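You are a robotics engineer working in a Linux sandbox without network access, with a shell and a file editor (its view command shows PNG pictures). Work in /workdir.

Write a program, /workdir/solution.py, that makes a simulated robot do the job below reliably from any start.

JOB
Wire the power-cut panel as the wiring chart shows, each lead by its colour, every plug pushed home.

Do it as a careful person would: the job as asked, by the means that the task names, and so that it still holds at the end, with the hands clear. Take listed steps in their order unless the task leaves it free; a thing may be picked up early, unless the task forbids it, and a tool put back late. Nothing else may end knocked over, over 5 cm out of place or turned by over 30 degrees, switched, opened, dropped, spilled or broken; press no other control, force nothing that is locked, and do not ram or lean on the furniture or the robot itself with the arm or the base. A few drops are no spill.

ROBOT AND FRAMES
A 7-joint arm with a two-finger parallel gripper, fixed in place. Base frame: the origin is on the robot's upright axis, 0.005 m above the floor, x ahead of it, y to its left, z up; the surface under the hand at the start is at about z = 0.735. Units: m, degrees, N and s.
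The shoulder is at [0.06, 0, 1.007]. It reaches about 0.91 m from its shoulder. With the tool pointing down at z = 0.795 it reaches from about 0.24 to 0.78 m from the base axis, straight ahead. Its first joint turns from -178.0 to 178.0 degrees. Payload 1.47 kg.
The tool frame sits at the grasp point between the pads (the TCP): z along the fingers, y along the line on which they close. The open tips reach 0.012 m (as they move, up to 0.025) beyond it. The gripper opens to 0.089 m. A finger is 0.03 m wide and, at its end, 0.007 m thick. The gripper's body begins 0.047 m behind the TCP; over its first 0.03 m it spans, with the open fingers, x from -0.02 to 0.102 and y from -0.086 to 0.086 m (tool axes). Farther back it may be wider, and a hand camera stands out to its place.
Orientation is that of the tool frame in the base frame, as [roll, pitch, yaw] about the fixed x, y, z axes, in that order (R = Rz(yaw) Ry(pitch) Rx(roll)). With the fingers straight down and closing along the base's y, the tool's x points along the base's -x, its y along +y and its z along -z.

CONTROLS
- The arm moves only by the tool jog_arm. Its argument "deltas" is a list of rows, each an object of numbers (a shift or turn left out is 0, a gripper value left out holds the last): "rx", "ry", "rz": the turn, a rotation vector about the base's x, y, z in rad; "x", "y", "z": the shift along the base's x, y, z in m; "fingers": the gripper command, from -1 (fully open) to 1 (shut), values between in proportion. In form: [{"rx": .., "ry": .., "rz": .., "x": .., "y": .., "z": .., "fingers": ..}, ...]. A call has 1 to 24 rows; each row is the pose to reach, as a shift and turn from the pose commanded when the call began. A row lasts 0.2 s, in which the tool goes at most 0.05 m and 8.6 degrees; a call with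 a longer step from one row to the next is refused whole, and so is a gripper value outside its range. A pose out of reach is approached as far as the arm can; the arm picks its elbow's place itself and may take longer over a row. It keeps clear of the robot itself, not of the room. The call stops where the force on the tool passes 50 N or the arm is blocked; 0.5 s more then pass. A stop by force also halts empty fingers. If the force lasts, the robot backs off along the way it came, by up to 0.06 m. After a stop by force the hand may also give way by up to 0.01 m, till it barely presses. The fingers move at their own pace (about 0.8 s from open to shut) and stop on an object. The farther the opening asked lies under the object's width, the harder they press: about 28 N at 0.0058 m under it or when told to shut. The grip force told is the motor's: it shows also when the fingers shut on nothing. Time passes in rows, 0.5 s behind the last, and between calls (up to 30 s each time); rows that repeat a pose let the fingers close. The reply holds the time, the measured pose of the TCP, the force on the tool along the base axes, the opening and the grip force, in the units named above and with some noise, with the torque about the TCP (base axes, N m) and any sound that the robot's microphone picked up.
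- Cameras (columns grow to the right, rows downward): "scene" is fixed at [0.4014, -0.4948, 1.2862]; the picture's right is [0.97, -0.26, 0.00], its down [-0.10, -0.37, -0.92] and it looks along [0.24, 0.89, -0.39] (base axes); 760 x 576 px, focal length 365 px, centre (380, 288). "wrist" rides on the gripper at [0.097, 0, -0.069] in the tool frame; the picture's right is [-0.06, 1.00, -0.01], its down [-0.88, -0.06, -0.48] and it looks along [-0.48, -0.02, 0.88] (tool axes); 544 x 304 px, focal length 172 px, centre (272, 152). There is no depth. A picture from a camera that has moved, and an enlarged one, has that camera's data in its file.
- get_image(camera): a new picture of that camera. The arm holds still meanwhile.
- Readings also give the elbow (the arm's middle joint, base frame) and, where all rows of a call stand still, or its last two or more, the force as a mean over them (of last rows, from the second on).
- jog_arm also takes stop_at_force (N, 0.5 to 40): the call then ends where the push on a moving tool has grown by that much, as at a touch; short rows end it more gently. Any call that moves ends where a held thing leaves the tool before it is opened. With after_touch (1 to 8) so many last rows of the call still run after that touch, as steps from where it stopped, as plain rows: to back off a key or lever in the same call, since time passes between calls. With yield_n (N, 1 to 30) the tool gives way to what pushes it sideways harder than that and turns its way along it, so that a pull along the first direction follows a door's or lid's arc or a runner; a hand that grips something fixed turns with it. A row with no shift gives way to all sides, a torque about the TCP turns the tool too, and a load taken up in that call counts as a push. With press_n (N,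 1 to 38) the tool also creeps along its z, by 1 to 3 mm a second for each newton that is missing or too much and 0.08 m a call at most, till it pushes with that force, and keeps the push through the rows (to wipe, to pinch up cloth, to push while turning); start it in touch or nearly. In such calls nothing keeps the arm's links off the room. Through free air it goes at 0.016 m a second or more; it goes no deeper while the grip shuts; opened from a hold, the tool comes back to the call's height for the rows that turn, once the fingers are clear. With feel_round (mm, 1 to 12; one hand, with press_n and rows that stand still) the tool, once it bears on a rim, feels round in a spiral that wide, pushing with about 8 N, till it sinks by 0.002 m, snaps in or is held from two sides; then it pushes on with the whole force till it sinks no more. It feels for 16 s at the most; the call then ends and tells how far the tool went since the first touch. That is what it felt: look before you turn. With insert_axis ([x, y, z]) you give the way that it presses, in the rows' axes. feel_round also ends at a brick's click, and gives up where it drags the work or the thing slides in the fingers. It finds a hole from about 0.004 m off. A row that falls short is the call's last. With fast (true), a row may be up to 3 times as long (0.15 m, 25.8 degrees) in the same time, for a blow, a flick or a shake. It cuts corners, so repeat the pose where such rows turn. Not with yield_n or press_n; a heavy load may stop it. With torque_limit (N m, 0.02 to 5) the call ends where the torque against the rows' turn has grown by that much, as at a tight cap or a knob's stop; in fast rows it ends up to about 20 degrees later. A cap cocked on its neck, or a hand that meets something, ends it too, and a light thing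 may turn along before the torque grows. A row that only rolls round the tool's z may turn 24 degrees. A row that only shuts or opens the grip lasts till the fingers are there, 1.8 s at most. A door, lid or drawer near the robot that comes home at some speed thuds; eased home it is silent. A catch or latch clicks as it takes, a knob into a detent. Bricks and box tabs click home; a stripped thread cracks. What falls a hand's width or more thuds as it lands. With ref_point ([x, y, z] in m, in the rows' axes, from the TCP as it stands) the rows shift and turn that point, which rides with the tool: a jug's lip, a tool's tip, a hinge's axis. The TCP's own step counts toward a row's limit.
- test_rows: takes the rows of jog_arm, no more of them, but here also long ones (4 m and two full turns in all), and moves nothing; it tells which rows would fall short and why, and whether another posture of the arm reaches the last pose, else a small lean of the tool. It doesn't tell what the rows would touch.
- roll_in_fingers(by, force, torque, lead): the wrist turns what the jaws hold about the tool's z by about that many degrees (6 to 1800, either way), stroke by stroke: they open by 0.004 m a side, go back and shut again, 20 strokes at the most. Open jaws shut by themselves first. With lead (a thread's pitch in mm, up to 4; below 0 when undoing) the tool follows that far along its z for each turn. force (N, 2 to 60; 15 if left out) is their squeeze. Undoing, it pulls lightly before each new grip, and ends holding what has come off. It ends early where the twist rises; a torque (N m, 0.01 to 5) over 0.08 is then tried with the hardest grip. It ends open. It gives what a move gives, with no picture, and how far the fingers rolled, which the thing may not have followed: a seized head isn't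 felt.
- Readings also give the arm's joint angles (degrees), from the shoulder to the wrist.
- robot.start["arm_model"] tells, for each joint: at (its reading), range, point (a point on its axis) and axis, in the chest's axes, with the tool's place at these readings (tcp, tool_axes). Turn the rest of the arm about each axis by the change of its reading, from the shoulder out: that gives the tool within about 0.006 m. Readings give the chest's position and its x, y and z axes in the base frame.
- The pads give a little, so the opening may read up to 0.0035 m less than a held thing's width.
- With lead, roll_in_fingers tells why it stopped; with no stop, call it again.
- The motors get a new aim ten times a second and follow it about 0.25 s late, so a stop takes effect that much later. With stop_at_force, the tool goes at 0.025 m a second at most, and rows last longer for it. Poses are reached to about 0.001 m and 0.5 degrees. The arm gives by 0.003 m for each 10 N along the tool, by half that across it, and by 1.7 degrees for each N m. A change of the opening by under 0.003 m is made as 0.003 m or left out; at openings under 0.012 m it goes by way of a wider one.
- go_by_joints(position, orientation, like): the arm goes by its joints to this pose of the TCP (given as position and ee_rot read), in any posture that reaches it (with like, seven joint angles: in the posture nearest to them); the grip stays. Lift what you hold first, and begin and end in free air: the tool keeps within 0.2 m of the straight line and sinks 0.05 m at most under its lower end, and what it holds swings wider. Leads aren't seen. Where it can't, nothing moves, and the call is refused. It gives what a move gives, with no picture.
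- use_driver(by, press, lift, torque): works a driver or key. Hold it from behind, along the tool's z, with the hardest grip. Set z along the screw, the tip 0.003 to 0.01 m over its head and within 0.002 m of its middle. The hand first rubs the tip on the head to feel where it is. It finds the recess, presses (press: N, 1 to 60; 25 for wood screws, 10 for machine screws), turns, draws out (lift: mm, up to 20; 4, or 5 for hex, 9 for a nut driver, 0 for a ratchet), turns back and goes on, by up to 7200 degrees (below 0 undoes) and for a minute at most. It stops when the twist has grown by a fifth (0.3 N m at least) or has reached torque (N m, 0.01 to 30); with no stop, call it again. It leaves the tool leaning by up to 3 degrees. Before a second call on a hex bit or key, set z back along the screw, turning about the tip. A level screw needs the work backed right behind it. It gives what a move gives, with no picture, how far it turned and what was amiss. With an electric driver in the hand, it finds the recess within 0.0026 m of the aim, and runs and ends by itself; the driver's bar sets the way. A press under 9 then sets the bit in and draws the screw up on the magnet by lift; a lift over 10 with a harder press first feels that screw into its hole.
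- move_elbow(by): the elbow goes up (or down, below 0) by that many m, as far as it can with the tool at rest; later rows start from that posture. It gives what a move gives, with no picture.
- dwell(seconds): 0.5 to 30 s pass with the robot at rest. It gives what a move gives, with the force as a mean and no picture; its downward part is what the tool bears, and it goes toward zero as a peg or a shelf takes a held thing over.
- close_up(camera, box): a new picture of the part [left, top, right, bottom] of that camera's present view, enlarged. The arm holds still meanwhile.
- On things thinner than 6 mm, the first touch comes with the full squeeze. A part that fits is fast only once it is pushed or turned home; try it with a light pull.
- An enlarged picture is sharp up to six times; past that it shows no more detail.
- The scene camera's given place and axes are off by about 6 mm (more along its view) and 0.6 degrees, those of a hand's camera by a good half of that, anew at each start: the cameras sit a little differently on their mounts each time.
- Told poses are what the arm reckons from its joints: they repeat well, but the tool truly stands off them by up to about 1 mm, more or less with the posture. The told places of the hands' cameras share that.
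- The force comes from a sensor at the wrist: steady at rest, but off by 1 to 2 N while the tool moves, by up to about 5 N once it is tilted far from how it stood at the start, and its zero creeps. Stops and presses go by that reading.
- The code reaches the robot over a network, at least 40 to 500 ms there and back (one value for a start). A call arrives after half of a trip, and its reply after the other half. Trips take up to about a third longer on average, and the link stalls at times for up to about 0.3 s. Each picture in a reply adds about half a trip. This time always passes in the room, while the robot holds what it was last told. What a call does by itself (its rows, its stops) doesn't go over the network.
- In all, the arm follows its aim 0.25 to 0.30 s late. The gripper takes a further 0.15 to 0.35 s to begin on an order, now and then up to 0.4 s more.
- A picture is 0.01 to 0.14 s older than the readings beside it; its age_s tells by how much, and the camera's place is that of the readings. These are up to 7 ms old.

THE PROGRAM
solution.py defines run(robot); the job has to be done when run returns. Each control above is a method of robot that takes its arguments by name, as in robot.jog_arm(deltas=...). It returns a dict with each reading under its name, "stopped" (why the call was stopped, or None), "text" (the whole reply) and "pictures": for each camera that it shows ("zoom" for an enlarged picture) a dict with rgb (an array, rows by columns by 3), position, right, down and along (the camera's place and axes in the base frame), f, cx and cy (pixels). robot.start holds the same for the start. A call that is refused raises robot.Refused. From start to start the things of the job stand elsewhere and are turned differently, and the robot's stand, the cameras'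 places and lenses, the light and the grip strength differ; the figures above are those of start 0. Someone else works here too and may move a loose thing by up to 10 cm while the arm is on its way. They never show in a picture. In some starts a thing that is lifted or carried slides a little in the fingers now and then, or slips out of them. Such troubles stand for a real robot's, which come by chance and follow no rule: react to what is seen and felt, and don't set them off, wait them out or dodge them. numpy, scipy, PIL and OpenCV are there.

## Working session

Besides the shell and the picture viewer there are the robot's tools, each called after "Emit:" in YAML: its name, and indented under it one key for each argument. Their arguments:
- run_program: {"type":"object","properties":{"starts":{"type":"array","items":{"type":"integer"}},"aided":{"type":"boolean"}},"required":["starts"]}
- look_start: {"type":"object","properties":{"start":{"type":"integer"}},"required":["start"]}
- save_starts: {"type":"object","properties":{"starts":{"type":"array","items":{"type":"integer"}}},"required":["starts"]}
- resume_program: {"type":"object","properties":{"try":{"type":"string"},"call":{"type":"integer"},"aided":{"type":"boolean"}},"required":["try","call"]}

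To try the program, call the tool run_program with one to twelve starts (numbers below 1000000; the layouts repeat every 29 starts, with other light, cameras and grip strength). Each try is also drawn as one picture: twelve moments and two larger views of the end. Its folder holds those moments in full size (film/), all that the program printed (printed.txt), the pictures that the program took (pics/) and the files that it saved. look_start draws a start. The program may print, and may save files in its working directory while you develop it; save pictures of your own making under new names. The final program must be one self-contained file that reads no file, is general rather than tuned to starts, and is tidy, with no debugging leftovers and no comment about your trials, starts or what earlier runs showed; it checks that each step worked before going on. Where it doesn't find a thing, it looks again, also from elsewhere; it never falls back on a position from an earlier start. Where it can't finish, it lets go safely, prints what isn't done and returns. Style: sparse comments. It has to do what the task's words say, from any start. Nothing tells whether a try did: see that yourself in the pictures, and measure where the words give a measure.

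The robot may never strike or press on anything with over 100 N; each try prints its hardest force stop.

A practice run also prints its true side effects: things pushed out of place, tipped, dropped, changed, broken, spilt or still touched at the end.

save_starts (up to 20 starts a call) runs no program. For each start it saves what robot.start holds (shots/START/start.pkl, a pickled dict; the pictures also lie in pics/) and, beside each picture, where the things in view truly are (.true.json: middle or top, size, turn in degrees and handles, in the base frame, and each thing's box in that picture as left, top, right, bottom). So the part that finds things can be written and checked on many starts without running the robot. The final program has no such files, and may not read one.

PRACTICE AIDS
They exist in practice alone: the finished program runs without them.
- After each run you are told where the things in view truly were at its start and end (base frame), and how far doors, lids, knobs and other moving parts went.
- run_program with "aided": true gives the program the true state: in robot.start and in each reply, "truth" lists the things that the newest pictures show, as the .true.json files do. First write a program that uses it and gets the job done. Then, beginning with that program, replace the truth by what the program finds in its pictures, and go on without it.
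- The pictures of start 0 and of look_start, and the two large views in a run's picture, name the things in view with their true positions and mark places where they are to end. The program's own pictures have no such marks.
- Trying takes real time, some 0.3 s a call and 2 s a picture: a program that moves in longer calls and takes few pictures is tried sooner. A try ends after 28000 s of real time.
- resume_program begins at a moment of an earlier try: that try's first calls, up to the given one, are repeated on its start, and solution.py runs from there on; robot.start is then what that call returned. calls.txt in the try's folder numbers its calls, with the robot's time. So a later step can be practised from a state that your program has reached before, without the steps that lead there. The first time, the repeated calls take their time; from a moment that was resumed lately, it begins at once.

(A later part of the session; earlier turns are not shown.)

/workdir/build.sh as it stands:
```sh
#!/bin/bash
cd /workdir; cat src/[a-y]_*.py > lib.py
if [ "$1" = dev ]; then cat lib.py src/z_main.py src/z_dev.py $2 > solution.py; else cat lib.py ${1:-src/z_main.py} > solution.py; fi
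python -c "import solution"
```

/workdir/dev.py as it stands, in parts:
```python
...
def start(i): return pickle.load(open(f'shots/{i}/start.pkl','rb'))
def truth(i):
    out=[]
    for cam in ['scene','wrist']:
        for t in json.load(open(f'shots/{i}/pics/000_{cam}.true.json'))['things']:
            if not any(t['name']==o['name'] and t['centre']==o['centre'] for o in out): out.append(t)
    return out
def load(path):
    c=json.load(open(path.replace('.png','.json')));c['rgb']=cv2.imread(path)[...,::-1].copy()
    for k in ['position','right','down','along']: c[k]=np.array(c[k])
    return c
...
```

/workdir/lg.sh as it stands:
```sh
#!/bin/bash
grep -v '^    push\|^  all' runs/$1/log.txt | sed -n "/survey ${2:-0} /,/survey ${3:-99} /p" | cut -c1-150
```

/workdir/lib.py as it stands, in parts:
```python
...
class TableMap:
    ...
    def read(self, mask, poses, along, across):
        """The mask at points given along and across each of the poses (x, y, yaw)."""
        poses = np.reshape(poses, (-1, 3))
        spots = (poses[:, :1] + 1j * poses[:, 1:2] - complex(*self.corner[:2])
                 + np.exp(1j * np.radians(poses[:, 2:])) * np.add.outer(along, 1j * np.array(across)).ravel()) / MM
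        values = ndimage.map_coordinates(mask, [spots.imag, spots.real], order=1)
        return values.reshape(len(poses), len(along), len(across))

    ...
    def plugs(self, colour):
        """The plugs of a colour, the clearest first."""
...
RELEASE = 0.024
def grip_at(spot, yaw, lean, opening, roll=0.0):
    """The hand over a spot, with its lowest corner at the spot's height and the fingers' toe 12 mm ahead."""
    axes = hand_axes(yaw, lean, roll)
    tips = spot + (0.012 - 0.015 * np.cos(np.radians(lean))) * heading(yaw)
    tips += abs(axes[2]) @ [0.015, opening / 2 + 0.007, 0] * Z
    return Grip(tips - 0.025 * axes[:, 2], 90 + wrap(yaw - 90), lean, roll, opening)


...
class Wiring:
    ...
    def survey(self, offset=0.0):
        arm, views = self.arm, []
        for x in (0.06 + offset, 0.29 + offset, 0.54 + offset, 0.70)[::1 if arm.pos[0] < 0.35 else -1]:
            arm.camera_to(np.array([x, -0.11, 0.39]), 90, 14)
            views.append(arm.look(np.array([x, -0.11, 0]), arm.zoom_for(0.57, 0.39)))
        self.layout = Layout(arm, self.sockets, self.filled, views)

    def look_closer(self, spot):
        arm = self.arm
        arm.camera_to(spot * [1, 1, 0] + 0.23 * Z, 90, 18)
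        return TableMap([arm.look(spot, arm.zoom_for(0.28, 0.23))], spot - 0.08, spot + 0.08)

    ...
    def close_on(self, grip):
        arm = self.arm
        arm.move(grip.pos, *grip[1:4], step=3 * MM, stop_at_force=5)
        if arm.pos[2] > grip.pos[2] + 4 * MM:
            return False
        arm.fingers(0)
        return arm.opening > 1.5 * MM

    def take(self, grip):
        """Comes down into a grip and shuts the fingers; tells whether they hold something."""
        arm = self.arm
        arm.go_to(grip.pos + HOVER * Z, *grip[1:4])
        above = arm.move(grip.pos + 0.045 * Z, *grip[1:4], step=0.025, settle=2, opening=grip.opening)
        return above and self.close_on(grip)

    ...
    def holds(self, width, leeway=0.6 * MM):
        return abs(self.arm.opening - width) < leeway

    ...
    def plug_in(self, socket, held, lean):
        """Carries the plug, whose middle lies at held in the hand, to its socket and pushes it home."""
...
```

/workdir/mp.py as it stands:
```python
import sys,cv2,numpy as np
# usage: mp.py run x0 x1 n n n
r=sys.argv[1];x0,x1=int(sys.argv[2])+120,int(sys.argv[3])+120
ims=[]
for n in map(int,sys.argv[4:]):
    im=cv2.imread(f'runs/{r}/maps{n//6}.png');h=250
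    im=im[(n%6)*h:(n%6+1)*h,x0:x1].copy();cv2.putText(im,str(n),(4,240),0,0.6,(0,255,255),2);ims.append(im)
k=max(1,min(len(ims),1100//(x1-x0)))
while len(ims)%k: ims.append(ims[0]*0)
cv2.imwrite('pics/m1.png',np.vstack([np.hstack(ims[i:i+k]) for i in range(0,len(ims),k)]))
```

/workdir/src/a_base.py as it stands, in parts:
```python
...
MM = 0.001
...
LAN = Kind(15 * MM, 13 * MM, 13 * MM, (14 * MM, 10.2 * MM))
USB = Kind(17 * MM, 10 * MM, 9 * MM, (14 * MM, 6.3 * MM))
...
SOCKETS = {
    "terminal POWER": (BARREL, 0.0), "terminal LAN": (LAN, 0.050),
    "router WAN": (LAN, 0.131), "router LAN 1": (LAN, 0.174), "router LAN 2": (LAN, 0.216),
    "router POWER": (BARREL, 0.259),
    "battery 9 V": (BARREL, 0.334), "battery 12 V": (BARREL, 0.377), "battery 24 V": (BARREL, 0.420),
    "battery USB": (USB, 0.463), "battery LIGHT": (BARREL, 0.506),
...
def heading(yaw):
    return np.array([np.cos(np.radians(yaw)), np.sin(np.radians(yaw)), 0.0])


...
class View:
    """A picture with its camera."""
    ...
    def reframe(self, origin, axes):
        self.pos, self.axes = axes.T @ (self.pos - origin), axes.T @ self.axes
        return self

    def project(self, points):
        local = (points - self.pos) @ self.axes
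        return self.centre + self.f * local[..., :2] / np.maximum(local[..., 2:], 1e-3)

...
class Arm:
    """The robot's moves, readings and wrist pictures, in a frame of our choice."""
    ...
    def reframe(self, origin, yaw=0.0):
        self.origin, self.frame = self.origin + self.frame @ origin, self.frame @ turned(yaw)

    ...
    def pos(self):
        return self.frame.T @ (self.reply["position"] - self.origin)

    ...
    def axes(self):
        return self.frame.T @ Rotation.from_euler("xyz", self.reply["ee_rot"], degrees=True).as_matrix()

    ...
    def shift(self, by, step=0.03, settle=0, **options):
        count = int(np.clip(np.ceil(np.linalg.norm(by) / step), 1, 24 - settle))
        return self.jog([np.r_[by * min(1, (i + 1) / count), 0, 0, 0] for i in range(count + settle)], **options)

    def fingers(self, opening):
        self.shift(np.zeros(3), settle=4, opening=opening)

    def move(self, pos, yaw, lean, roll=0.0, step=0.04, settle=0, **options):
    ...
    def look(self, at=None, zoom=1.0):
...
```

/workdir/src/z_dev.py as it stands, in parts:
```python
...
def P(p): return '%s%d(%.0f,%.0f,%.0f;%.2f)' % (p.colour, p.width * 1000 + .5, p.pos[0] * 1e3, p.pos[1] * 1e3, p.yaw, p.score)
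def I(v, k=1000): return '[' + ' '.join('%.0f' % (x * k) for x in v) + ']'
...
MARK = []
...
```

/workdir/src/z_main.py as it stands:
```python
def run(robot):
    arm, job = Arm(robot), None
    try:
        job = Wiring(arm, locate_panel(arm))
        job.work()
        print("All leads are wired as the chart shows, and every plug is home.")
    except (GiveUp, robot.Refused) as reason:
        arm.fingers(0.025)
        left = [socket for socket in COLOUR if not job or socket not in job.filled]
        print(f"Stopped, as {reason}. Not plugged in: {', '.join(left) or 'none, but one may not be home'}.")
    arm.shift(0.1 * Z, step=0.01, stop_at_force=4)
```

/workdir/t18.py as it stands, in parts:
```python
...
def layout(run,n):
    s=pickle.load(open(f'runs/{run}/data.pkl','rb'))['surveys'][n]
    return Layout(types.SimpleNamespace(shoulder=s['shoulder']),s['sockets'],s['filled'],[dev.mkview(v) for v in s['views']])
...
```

View /workdir/pics/m1.png

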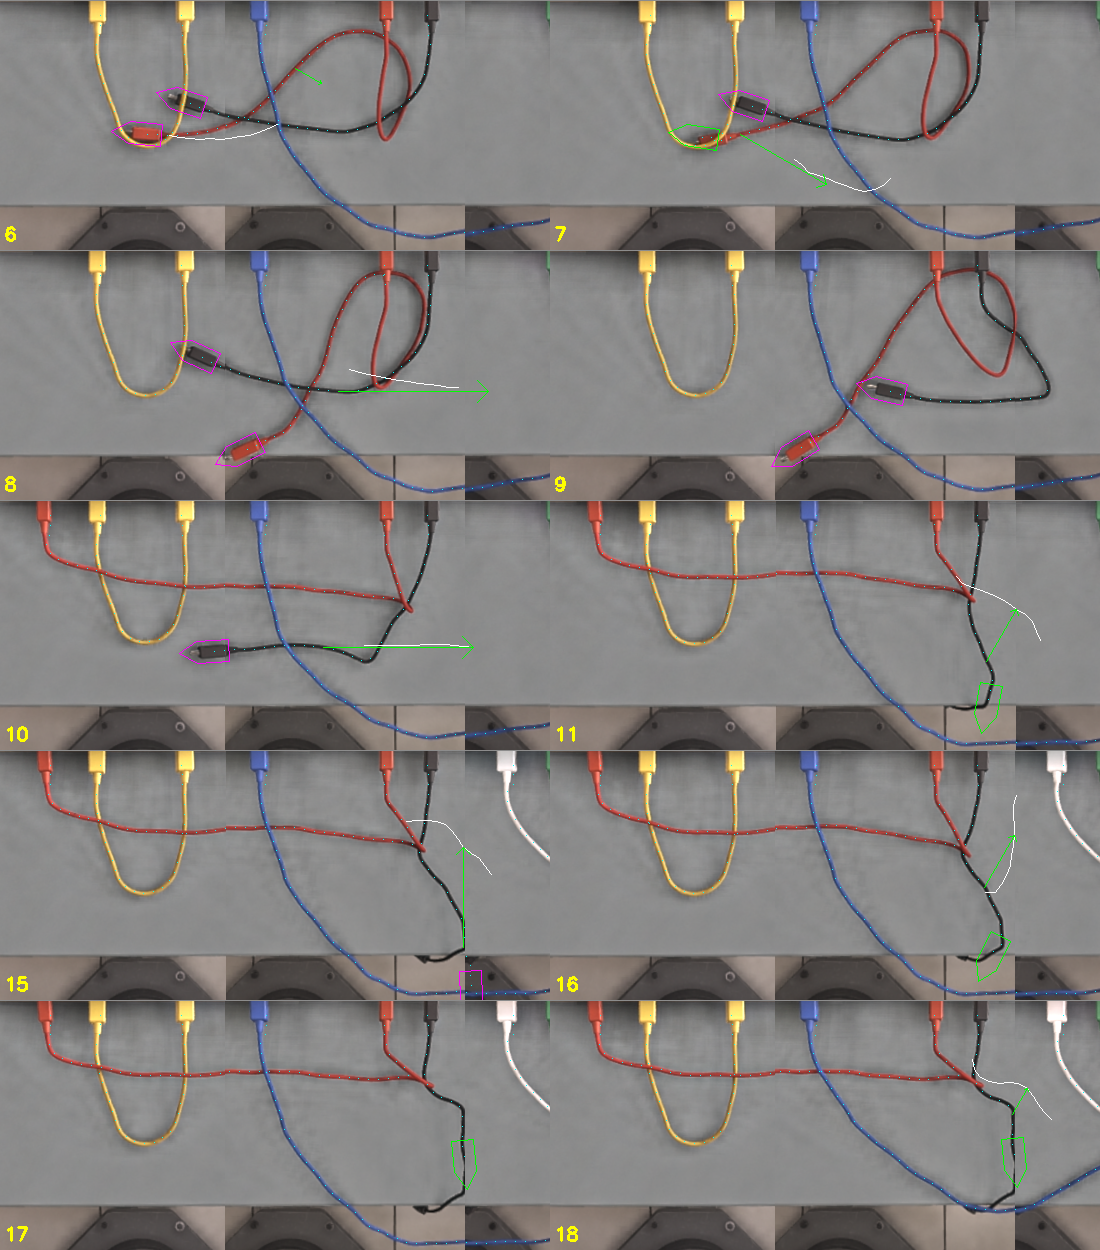

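```bash
cd /workdir && ./lg.sh 020_start13 | grep -A4 'wire whi' | grep -v 'press home\|survey\|^--' | cut -c1-100 | head -70;  python mp.py 020_start13 380 880 0 6 7 11 15 19 23 24 27 30
```

```text
wire whiL white17(560,-85,188;0.85) 
  take [566 -84 31] [186 8 0] True dz 1.0 o 18.5 call 200
  take [566 -84 31] [186 8 0] True dz 0.2 o 10.1 call 205
  roll_over None
wire whiL white12(560,-86,186;0.61) 
  clear 0.6 to [617 -108 26] 1 plug [577 -112 0]
  take [602 -82 26] [1 0 0] True dz 0.6 o 2.7 call 305
wire whiL white12(572,-109,187;0.60) 
  take [578 -108 28] [187 8 0] True dz 0.1 o 10.1 call 325
  roll_over None
wire blaR black12(411,-80,47;0.62) 
wire whiL white17(554,-112,185;0.00) 
  clear 1.5 to [624 -108 26] 8 plug [584 -112 0]
  not worth 1.5
  take [579 -109 31] [187 8 0] True dz 0.3 o 10.1 call 428
  roll_over None
wire whiL white17(554,-112,186;0.00) 
  clear 1.5 to [623 -108 26] 2 plug [584 -112 0]
      ! row 15: touch5 [592 -108 30] [-0.4  0.3  2. ]
  take [593 -108 26] [2 0 0] False dz 4.1 o 12.8 call 444
wire whiL white12(572,-110,187;0.61) 
  clear 2.0 to [509 -141 31] 6 plug [522 -140 0]
  take [561 -111 31] [6 28 0] True dz -0.1 o 10.1 call 491
wire whiL white12(519,-141,188;0.69) 
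  take [525 -140 28] [188 8 0] True dz 0.1 o 10.1 call 511
  roll_over None
wire whiL white12(519,-142,188;0.71) 
  clear 0.8 to [587 -121 26] 8 plug [547 -126 0]
  not worth -0.5
  take [525 -140 28] [187 8 0] True dz -0.4 o 10.1 call 528
  roll_over None
wire whiL white12(519,-142,188;0.68) 
  clear 0.7 to [587 -122 26] 6 plug [547 -127 0]
  take [561 -137 26] [6 0 0] True dz 0.1 o 2.7 call 545
wire whiL white12(544,-128,191;0.60) 
  take [550 -126 28] [190 8 0] True dz 0.5 o 10.1 call 565
  roll_over None
wire whiL white12(544,-128,190;0.61) 
  clear 1.1 to [513 -128 27] 11 plug [515 -127 0]
  not worth -2.0
  take [549 -126 28] [191 8 0] True dz 0.4 o 10.1 call 582
  roll_over None
wire whiR white12(785,-84,-40;0.82) pinned 1.0
  clear 3.7 to [779 -119 30] 174 plug [783 -114 0]
  take [779 -89 30] [139 0 -14] True dz -0.2 o 13.2 call 599
wire whiR white12(782,-109,-18;0.83) pinned 1.0
  clear 2.2 to [717 -142 26] 56 plug [781 -72 0]
  take [691 -127 26] [21 0 0] True dz 0.5 o 2.7 call 619
wire whiR white12(806,-102,-7;0.69) pinned 1.0
  clear 1.1 to [762 -135 28] 81 plug [797 -110 0]
  take [762 -105 28] [46 14 0] True dz 0.5 o 3.2 call 639
wire whiR white12(810,-109,34;0.72) pinned 1.0
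  clear 0.9 to [777 -182 26] 50 plug [789 -118 0]
  take [762 -156 26] [15 0 0] True dz 0.2 o 3.6 call 659
wire whiR white12(809,-124,57;0.76) pinned 1.0
  clear 1.1 to [682 -185 26] 37 plug [708 -126 0]
  take [782 -185 26] [37 0 0] True dz -0.1 o 3.6 call 679
wire whiR white12(727,-138,43;0.84) pinned 1.0
  clear 0.9 to [726 -182 26] 112 plug [731 -144 0]
  take [700 -167 26] [77 0 0] True dz 0.0 o 2.7 call 699
wire whiR white12(717,-142,106;0.82) pinned 1.0
  clear 2.6 to [760 -181 26] 112 plug [748 -143 0]
  not worth 2.0
  take [719 -148 28] [106 8 0] True dz 0.5 o 12.0 call 719
  held [-0.8 -1.1  0.1] (90, 83, 18)
wire whiL white17(519,-169,170;0.78) 
  take [525 -170 31] [169 8 0] True dz 0.2 o 17.2 call 756
  inspect redL 1.0
  inspect yelL -0.8
```

View /workdir/pics/m1.png

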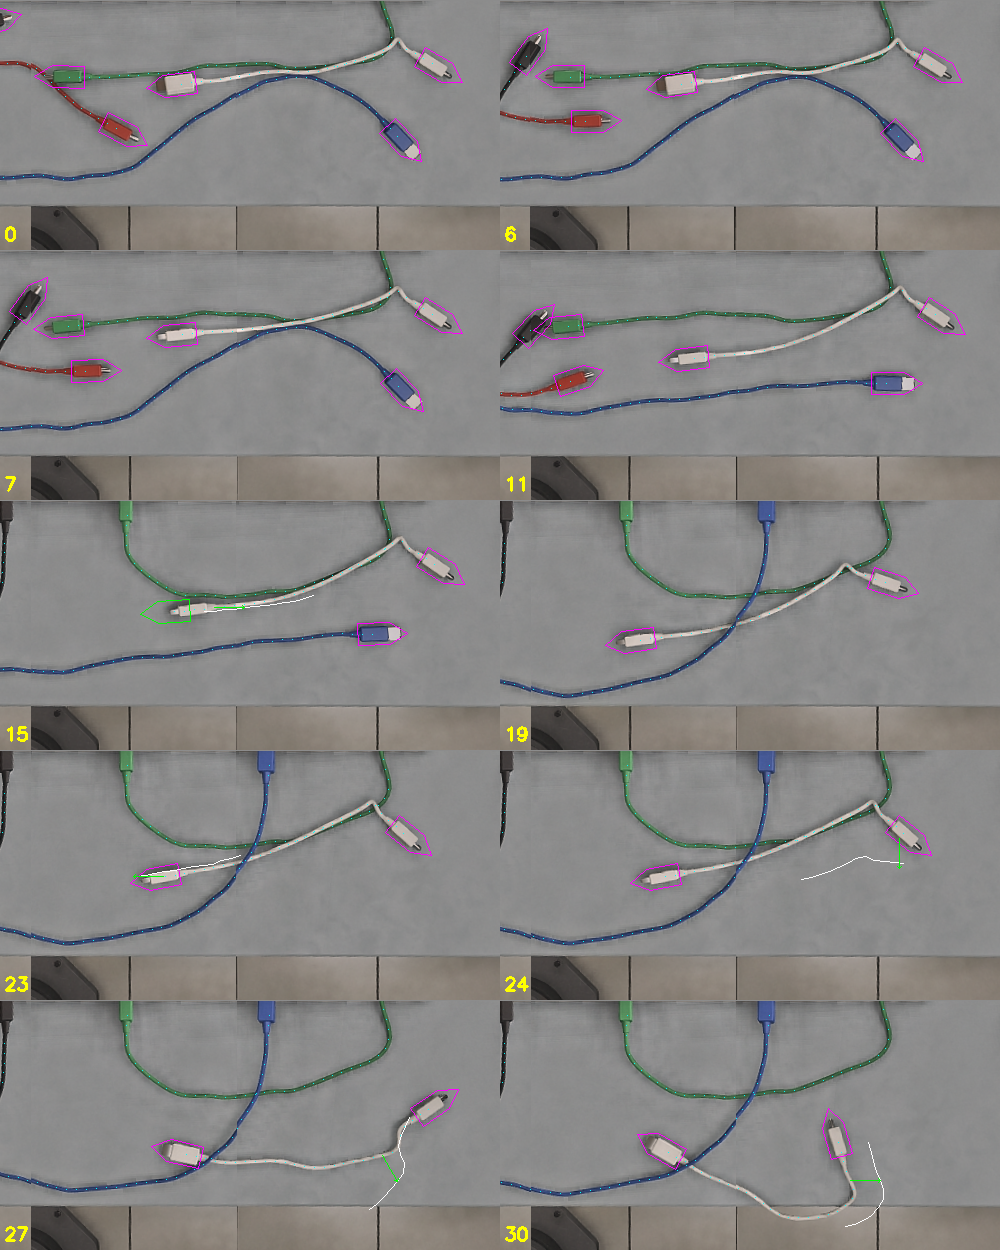

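```bash
cd /workdir && cat > mkexp.py <<'E'
import pickle,sys
d=pickle.load(open(f'runs/{sys.argv[1]}/data.pkl','rb'))['frame']
open('src/z_expx.py','w').write('''
def setup(robot):
    if "wrist" not in robot.start.get("pictures", {}): robot.start["pictures"] = robot.get_image(camera="wrist")["pictures"]
    arm = Arm(robot); d = %r
    arm.origin, arm.frame, arm.camera_error = np.array(d['origin']), np.array(d['frame']), np.array(d['error'])
    return arm, Wiring(arm, {k: np.array(v) for k, v in d['sockets'].items()})
IMS = []
def shot(arm, at=None, zoom=3):
    im = arm.look(arm.pos + 0.02 * arm.axes[:, 2] if at is None else at, zoom).rgb[40:260, 162:382, ::-1].astype(np.uint8).copy(); keep(im)
def keep(im):
    cv2.putText(im, str(len(IMS)), (3, 14), 0, 0.5, (0, 255, 255)); IMS.append(im); ims = IMS + [im * 0] * (-len(IMS) %% 5)
    cv2.imwrite('v.png', np.vstack([np.hstack(ims[i:i + 5]) for i in range(0, len(ims), 5)]))
SCENE = []
def scene(arm, at, half=60):
    if not SCENE: SCENE.append(View(arm.robot.get_image(camera='scene')['pictures']['scene']).reframe(arm.origin, arm.frame))
    m = SCENE[0].project(at)
    keep(cv2.resize(np.asarray(arm.robot.close_up(camera='scene', box=np.r_[m - half, m + half].tolist())['pictures']['zoom']['rgb'])[..., ::-1].astype(np.uint8), (220, 220), interpolation=cv2.INTER_AREA))
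''' % d + open(sys.argv[2]).read())
E
cat > e5.py <<'E'
def _run(robot):
    arm, job = setup(robot)
    job.survey()
    for so in ('battery USB', 'phone LAN'):
        plug, kind = job.layout.loose[so], SOCKETS[so][0]
        flats = 0
        for i in range(6):
            close = job.look_closer(plug.pos); shot(arm, plug.pos, 5)
            plug = min(close.plugs(plug.colour), key=lambda p: np.linalg.norm(p.pos - plug.pos))
            grip = grip_at(plug.pos + 7 * MM * Z, plug.yaw, 8, 0.026)
            job.take(grip); print(so, P(plug), '%.1f' % (arm.opening * 1000))
            flats += job.holds(kind.width)
            if flats == 2: break
            way = -1 if plug.yaw > 90 else 1
            rolled = grip_at(plug.pos + 1 * MM * Z, plug.yaw, 8, arm.opening + 6 * MM, way * 56)
            arm.shift(0.03 * Z)
            arm.move(rolled.pos + 0.025 * Z, *rolled[1:4], settle=1)
            arm.move(rolled.pos, *rolled[1:4], step=3 * MM, stop_at_force=4)
            arm.fingers(rolled.opening); shot(arm)
            arm.shift(0.03 * way * heading(plug.yaw - 90) + 4 * MM * Z, step=5 * MM)
            arm.move(grip.pos + 0.1 * Z, *grip[1:4])
            print(arm.reply['joint angles'])
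        arm.fingers(0.024); grip = grip_at(plug.pos + 1.3 * MM * Z, plug.yaw, 8, 0.026); job.close_on(grip)
        job.plug_in(so, (plug.pos + kind.height / 2 * Z - arm.pos) @ arm.axes * [1, 0, 1], 8)
        print(job.filled, MARK)
E
python mkexp.py 020_start13 e5.py && ./build.sh dev src/z_expx.py
```

```text
(no output)
```

Emit:
run_program:
  starts: [13]
  aided: true

```text
start 13: the program ran to its end; ended at 446 s after 222 calls; force stops 1, the hardest at 50 N; side effects: none; picture: runs/021_start13/film.png
truly, at the start (base frame, m): red lead middle [0.483, 0.188, 0.751]; red plug middle [0.273, 0.326, 0.754], turned 78.0 degrees; red plug middle [0.585, -0.035, 0.754], turned -174.0 degrees; black lead middle [0.494, 0.244, 0.751]; black plug middle [0.435, 0.389, 0.754], turned 14.0 degrees; black plug middle [0.601, 0.131, 0.754], turned -131.0 degrees; yellow lead middle [0.396, 0.29, 0.753]; yellow plug middle [0.316, 0.419, 0.755], turned 38.0 degrees; yellow plug middle [0.46, 0.151, 0.755], turned -148.0 degrees; blue lead middle [0.575, -0.042, 0.751]; blue plug middle [0.386, 0.2, 0.755], turned 26.0 degrees; blue plug middle [0.735, -0.274, 0.755], turned 167.0 degrees; white lead middle [0.747, -0.162, 0.757]; white plug middle [0.657, -0.061, 0.757], turned 42.0 degrees; white plug middle [0.814, -0.259, 0.754], turned -83.0 degrees; green lead middle [0.727, -0.119, 0.752]
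truly, at the end (base frame, m): red lead middle [0.483, 0.188, 0.751]; red plug middle [0.273, 0.326, 0.754], turned 78.0 degrees; red plug middle [0.585, -0.036, 0.754], turned -175.0 degrees; black lead middle [0.494, 0.244, 0.751]; black plug middle [0.435, 0.389, 0.754], turned 14.0 degrees; black plug middle [0.601, 0.131, 0.754], turned -131.0 degrees; yellow lead middle [0.396, 0.29, 0.753]; yellow plug middle [0.316, 0.419, 0.755], turned 38.0 degrees; yellow plug middle [0.46, 0.151, 0.755], turned -148.0 degrees; blue lead middle [0.575, -0.045, 0.751]; blue plug middle [0.386, 0.201, 0.755], turned 26.0 degrees; blue plug middle [0.744, -0.285, 0.755], turned 178.0 degrees; white lead middle [0.593, -0.102, 0.754]; white plug middle [0.593, 0.014, 0.763], turned 174.0 degrees; white plug middle [0.677, -0.151, 0.758], turned -93.0 degrees; green lead middle [0.729, -0.118, 0.752]
battery USB white17(560,-85,186;0.89) 0.0
[-42.2, 46.6, 50.9, 79.2, -29.5, 75.2, -120.5]
battery USB white17(556,-69,178;0.88) 18.1
[-37.1, 45.6, 44.9, 77.0, -24.5, 73.7, -115.0]
battery USB white17(555,-65,177;0.76) 0.0
[-34.0, 44.2, 40.2, 76.4, -21.1, 73.0, -114.9]
battery USB white17(551,-75,177;0.90) 16.8
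[-38.1, 43.2, 44.2, 80.5, -22.8, 71.8, -114.3]
battery USB white12(549,-72,172;0.74) 10.1
[-33.8, 40.5, 37.4, 81.5, -17.4, 69.4, -112.7]
battery USB white12(550,-72,180;0.52) 10.1
[-37.3, 43.8, 44.2, 79.6, -23.6, 72.5, -116.7]
set() ['D', 't', 't', 'p']
phone LAN blue15(788,-139,-37;0.93) 26.0
[-15.1, 72.7, -28.8, 19.8, 20.6, 85.1, 67.7]
phone LAN blue15(788,-139,-37;0.93) 26.0
[-18.0, 68.9, -7.4, 27.5, -0.1, 80.0, 72.7]
phone LAN blue15(788,-139,-38;0.92) 26.0
[-16.1, 72.7, -21.9, 19.9, 13.8, 84.3, 71.1]
phone LAN blue15(788,-139,-37;0.93) 26.0
[-14.6, 70.0, -24.2, 24.8, 15.7, 82.6, 69.2]
phone LAN blue15(790,-138,-37;0.93) 26.0
[-13.9, 69.1, -25.6, 26.7, 17.1, 81.3, 68.6]
phone LAN blue15(792,-138,-37;0.92) 26.0
[-16.6, 71.6, -19.1, 21.1, 11.4, 83.4, 70.0]
set() ['D', 't', 't', 'p', 't', 't', 't', 's', 'p']
```

```bash
cd /workdir && grep -v '^  all' runs/021_start13/log.txt | cut -c1-130 | awk '/push/{n++; if(n>3) next} {print}' | head -50
```

```text
--- survey 0 call 8 yelL redL:0.8 blaR:1.0 redR blaL yelR:2.9 whiL:0.4 whiR:0.3 bluL:1.4 greL:0.9 bluR
      ! row 5: the held thing left the tool [566 -84 33] [-0.  -0.1  0.9]
  take [566 -84 34] [186 8 0] False dz -0.4 o 0.0 call 15
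      posture jog_arm 17 [-79.3, 66.1, 64.6, 116.9, 1.5, 17.7, -175.2]
  take [562 -69 34] [178 8 0] True dz -0.0 o 18.1 call 29
      posture jog_arm 31 [-76.9, 62.9, 65.3, 121.8, 9.8, 5.9, -174.9]
      ! row 3: the force on the tool passed its limit at 50 N (the readings are from af [561 -66 35] [-0.2 -0.5  2.9]
  take [561 -66 34] [177 8 0] False dz 1.3 o 0.0 call 43
      posture jog_arm 45 [-76.4, 64.7, 64.8, 122.7, 7.1, 2.4, -173.1]
      ! row 9: touch4 [559 -86 29] [ 0.4 -0.4  0.2]
  take [557 -76 34] [177 8 0] True dz 0.3 o 16.8 call 57
      posture jog_arm 59 [-78.4, 62.7, 66.0, 124.7, 10.3, 3.0, -175.2]
  take [555 -73 34] [172 8 0] True dz 0.3 o 10.1 call 71
      posture jog_arm 73 [-77.4, 63.6, 66.7, 126.8, 14.2, -3.8, -176.3]
  take [556 -72 34] [180 8 0] True dz 1.3 o 10.1 call 85
      posture jog_arm 87 [-78.0, 63.9, 65.3, 122.3, 8.1, 7.2, -175.5]
  take [556 -72 28] [180 8 0] True dz 1.9 o 10.1 call 96
      ! row 14: touch4 [464 -106 39] [0.  0.  1.3]
  put_down
  inspect whiL None
      refused go_by_joints it found no way there; nothing moved
      short [-2 -3 21] [-17.1, 75.7, -17.7, 17.8, 9.7, 84.1, 67.3]
      short [10 13 63] [-22.0, 84.4, -27.5, -3.1, 21.7, 91.0, 69.1]
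      short [12 14 87] [-22.2, 84.8, -27.2, -3.5, 21.9, 90.4, 69.2]
      refused go_by_joints it found no way there; nothing moved
      short [-1 -8 -2] [-15.8, 69.0, -23.1, 21.2, 14.2, 86.1, 56.0]
      short [-1 0 11] [-18.1, 78.0, -8.1, 21.8, 0.2, 78.2, 73.3]
  take [783 -135 34] [-37 8 0] False dz 11.2 o 26.0 call 128
      short [12 16 15] [-20.6, 89.6, -7.0, -3.7, 1.0, 87.2, 73.0]
      short [13 16 39] [-20.5, 89.1, -7.0, -2.8, 1.0, 86.9, 73.0]
      short [-1 -1 -19] [-18.0, 68.9, -7.4, 27.5, -0.1, 80.0, 72.7]
      refused go_by_joints it found no way there; nothing moved
      short [-1 -1 45] [-16.0, 74.2, -17.1, 24.1, 8.9, 79.8, 71.7]
  take [783 -135 34] [-38 8 0] False dz 44.9 o 26.0 call 142
      short [12 15 45] [-21.5, 86.4, -21.1, -3.3, 15.2, 89.4, 73.1]
      short [13 15 69] [-21.8, 87.1, -21.1, -4.3, 15.2, 89.3, 73.3]
      short [-1 -1 -9] [-16.1, 72.7, -21.9, 19.9, 13.8, 84.3, 71.1]
      refused go_by_joints it found no way there; nothing moved
      short [-1 -8 -2] [-15.4, 67.1, -21.3, 24.5, 12.0, 84.7, 55.9]
      short [-1 -2 10] [-16.8, 75.9, -18.2, 19.2, 10.2, 82.7, 69.2]
      ! row 10: touch4 [771 -151 39] [0.3 0.2 1.8]
      refused go_by_joints it found no way there; nothing moved
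      short [-0 -9 -2] [-15.9, 68.7, -22.5, 21.8, 13.5, 85.5, 52.6]
      short [-2 -4 30] [-16.2, 71.3, -16.8, 24.7, 8.4, 81.3, 64.3]
      refused go_by_joints it found no way there; nothing moved
      short [-1 -10 -2] [-16.9, 69.9, -21.0, 19.3, 12.6, 86.4, 52.4]
      short [-2 -5 41] [-16.3, 72.1, -19.0, 21.7, 10.4, 83.1, 61.7]
      ! row 9: touch4 [774 -150 39] [0.1 0.3 0.3]
  take [786 -134 28] [-37 8 0] False dz 5.9 o 23.9 call 191
    push [0.3 5.7 0.3] [-0.1 -0.  -0.2] 0.01 False 7.8
```

View /workdir/runs/021_start13/v.png

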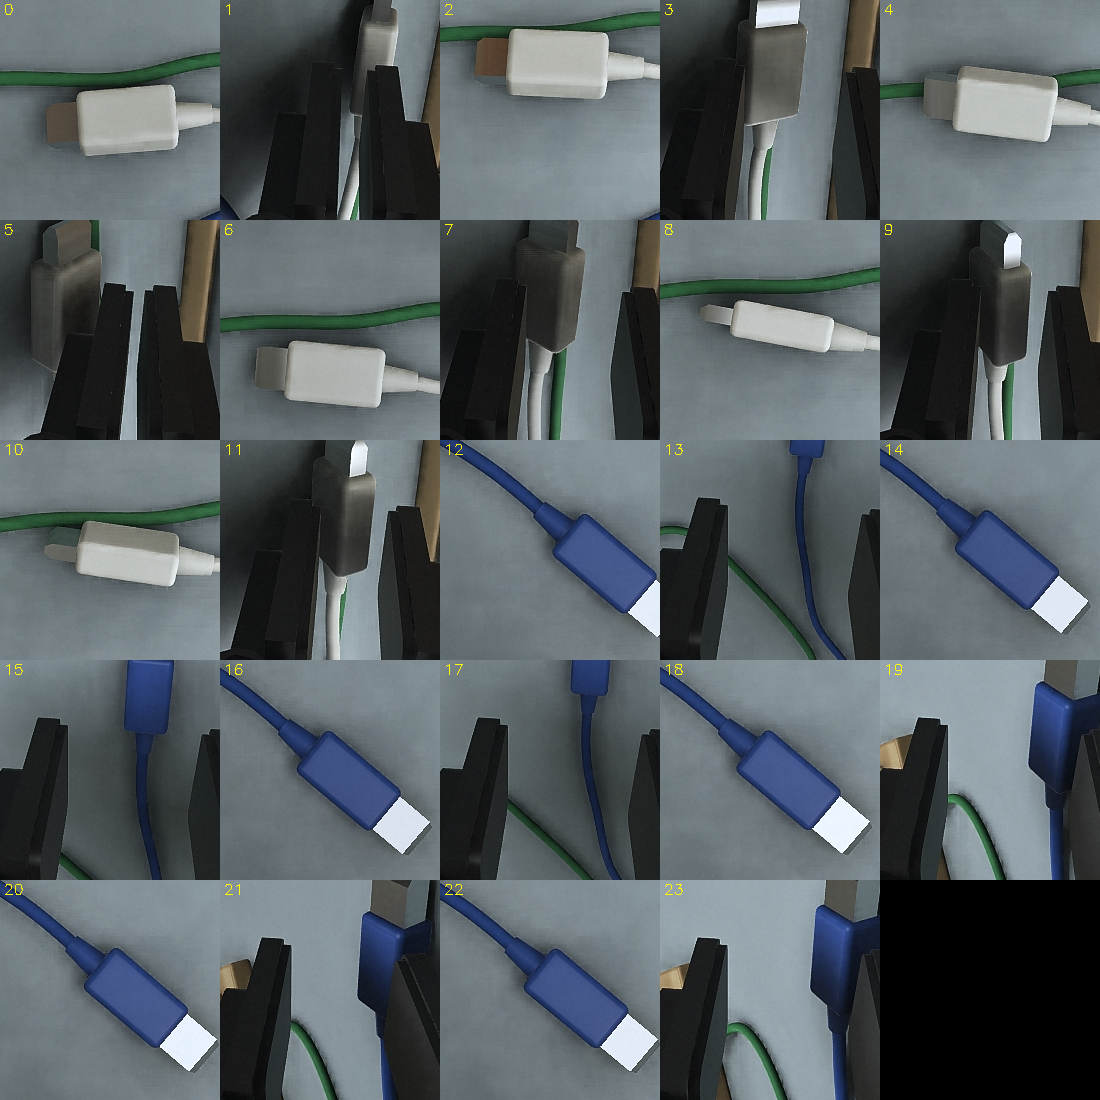

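```bash
cd /workdir && sed -n '317,327p' runs/020_start3/calls.txt; cat > e6.py <<'E'
def _run(robot):
    arm, job = setup(robot)
    at = np.array([0.35, -0.14, 0.05])
    def both(): shot(arm, None, 1.2); scene(arm, at, 70); print(I(arm.pos), arm.force)
    arm.shift(0.02 * Z, step=0.01, stop_at_force=8); both()
    arm.move(np.array([423, -148, 46]) * MM, 170, 0, step=0.01, stop_at_force=6); both()
    arm.shift(-0.017 * Z, step=4 * MM, stop_at_force=4)
    arm.fingers(RELEASE); both()
    arm.shift((0.1 - arm.pos[2]) * Z, step=0.01, stop_at_force=4); both()
    arm.shift(0.1 * Z, step=0.01, stop_at_force=4, opening=0.045); both()
E
python mkexp.py 020_start3 e6.py && ./build.sh dev src/z_expx.py; python - <<'E'
import dev,numpy as np
print([(k,t['name'][:3],round(1000*np.ptp(t['foot_top_z'])),t['tilt']) for k in range(29) for t in dev.truth(k) if 'plug' in t['name'] and np.ptp(t['foot_top_z'])>0.0135])
E
```

```text
317 683.5 s jog_arm
318 687.9 s jog_arm
319 690.1 s jog_arm
320 691.7 s jog_arm
321 698.6 s jog_arm
322 700.4 s jog_arm
323 702.8 s jog_arm
324 706.5 s jog_arm
325 711.3 s jog_arm
326 714.2 s go_by_joints
327 714.4 s close_up
[(0, 'blu', 16, 87), (0, 'whi', 14, 88), (5, 'red', 18, 88), (7, 'blu', 16, 88), (10, 'blu', 15, 88), (12, 'yel', 16, 88), (13, 'whi', 17, 90), (15, 'yel', 14, 88), (21, 'blu', 16, 86), (22, 'red', 14, 88), (22, 'blu', 14, 88), (23, 'bla', 15, 86), (23, 'yel', 15, 88), (23, 'blu', 15, 88), (25, 'red', 14, 88), (25, 'blu', 15, 88), (27, 'yel', 14, 88), (28, 'whi', 15, 86)]
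```

Emit:
resume_program:
  try: "020_start3"
  call: 319

```text
start 3: the program ran to its end; ended at 712 s after 18 calls; force stops 0; side effects: none; picture: runs/022_start3/film.png
truly, at the start (base frame, m): red lead middle [0.533, 0.129, 0.751]; red plug middle [0.385, 0.351, 0.755], turned 32.0 degrees; red plug middle [0.676, -0.092, 0.755], turned -129.0 degrees; black lead middle [0.487, 0.274, 0.751]; black plug middle [0.396, 0.405, 0.755], turned 22.0 degrees; black plug middle [0.578, 0.152, 0.755], turned -176.0 degrees; yellow lead middle [0.416, 0.318, 0.751]; yellow plug middle [0.328, 0.443, 0.755], turned 35.0 degrees; yellow plug middle [0.504, 0.192, 0.755], turned -144.0 degrees; blue lead middle [0.503, 0.097, 0.751]; blue plug middle [0.317, 0.334, 0.755], turned 50.0 degrees; blue plug middle [0.686, -0.147, 0.755], turned -128.0 degrees; white lead middle [0.786, -0.067, 0.753]; white plug middle [0.725, 0.054, 0.754], turned 29.0 degrees; white plug middle [0.859, -0.181, 0.755], turned -137.0 degrees; green lead middle [0.785, -0.057, 0.753]
truly, at the end (base frame, m): red lead middle [0.484, 0.283, 0.773]; red plug middle [0.406, 0.49, 0.782], turned 130.0 degrees; red plug middle [0.605, 0.222, 0.783], turned -53.0 degrees; black lead middle [0.533, 0.099, 0.776]; black plug middle [0.443, 0.063, 0.705], turned 73.0 degrees; black plug middle [0.63, 0.188, 0.783], turned -55.0 degrees; yellow lead middle [0.396, 0.366, 0.768]; yellow plug middle [0.436, 0.451, 0.783], turned -54.0 degrees; yellow plug middle [0.485, 0.386, 0.783], turned -53.0 degrees; blue lead middle [0.492, 0.07, 0.732]; blue plug middle [0.536, 0.318, 0.783], turned -53.0 degrees; blue plug middle [0.659, -0.135, 0.755], turned -113.0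 degrees; white lead middle [0.778, -0.072, 0.753]; white plug middle [0.722, 0.052, 0.754], turned 17.0 degrees; white plug middle [0.858, -0.181, 0.755], turned -138.0 degrees; green lead middle [0.754, -0.055, 0.758]
[273 -148 46] [-0.6 -0.8 -0.6]
[423 -148 45] [-0.9 -0.7 -0.6]
[423 -148 28] [-0.4 -0.9 -0.4]
[423 -148 101] [-0.6 -0.7 -1. ]
[424 -148 200] [-0.2 -1.1 -0.8]
```

```bash
cd /workdir && ls && wc -l src/*.py && cat build.sh
```

```text
ba1.py
build.sh
cal0.npy
dev.py
e5.py
e6.py
ed.py
exp_base.py
g1.py
held.pkl
lg.sh
lib.py
mkexp.py
mp.py
paths.pkl
pics
runs
shots
sock.pkl
solution.py
src
src_015
src_018
start0
t1.py
t10.py
t11.py
t12.py
t13.py
t14.py
t15.py
t16.py
t17.py
t18.py
t19.py
t2.py
t20.py
t21.py
t3.py
t4.py
t5.py
t6.py
t7.py
t8.py
t9.py
tools_ov.py
  220 src/a_base.py
  213 src/b_panel.py
  157 src/c_leads.py
   42 src/d_hand.py
  268 src/e_cords.py
  236 src/f_job.py
   21 src/z_collect.py
  113 src/z_dev.py
   59 src/z_exp1.py
   43 src/z_exp2.py
   18 src/z_exp3.py
   16 src/z_exp4.py
   27 src/z_expx.py
   11 src/z_main.py
 1444 total
#!/bin/bash
cd /workdir; cat src/[a-y]_*.py > lib.py
if [ "$1" = dev ]; then cat lib.py src/z_main.py src/z_dev.py $2 > solution.py; else cat lib.py ${1:-src/z_main.py} > solution.py; fi
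python -c "import solution"
```

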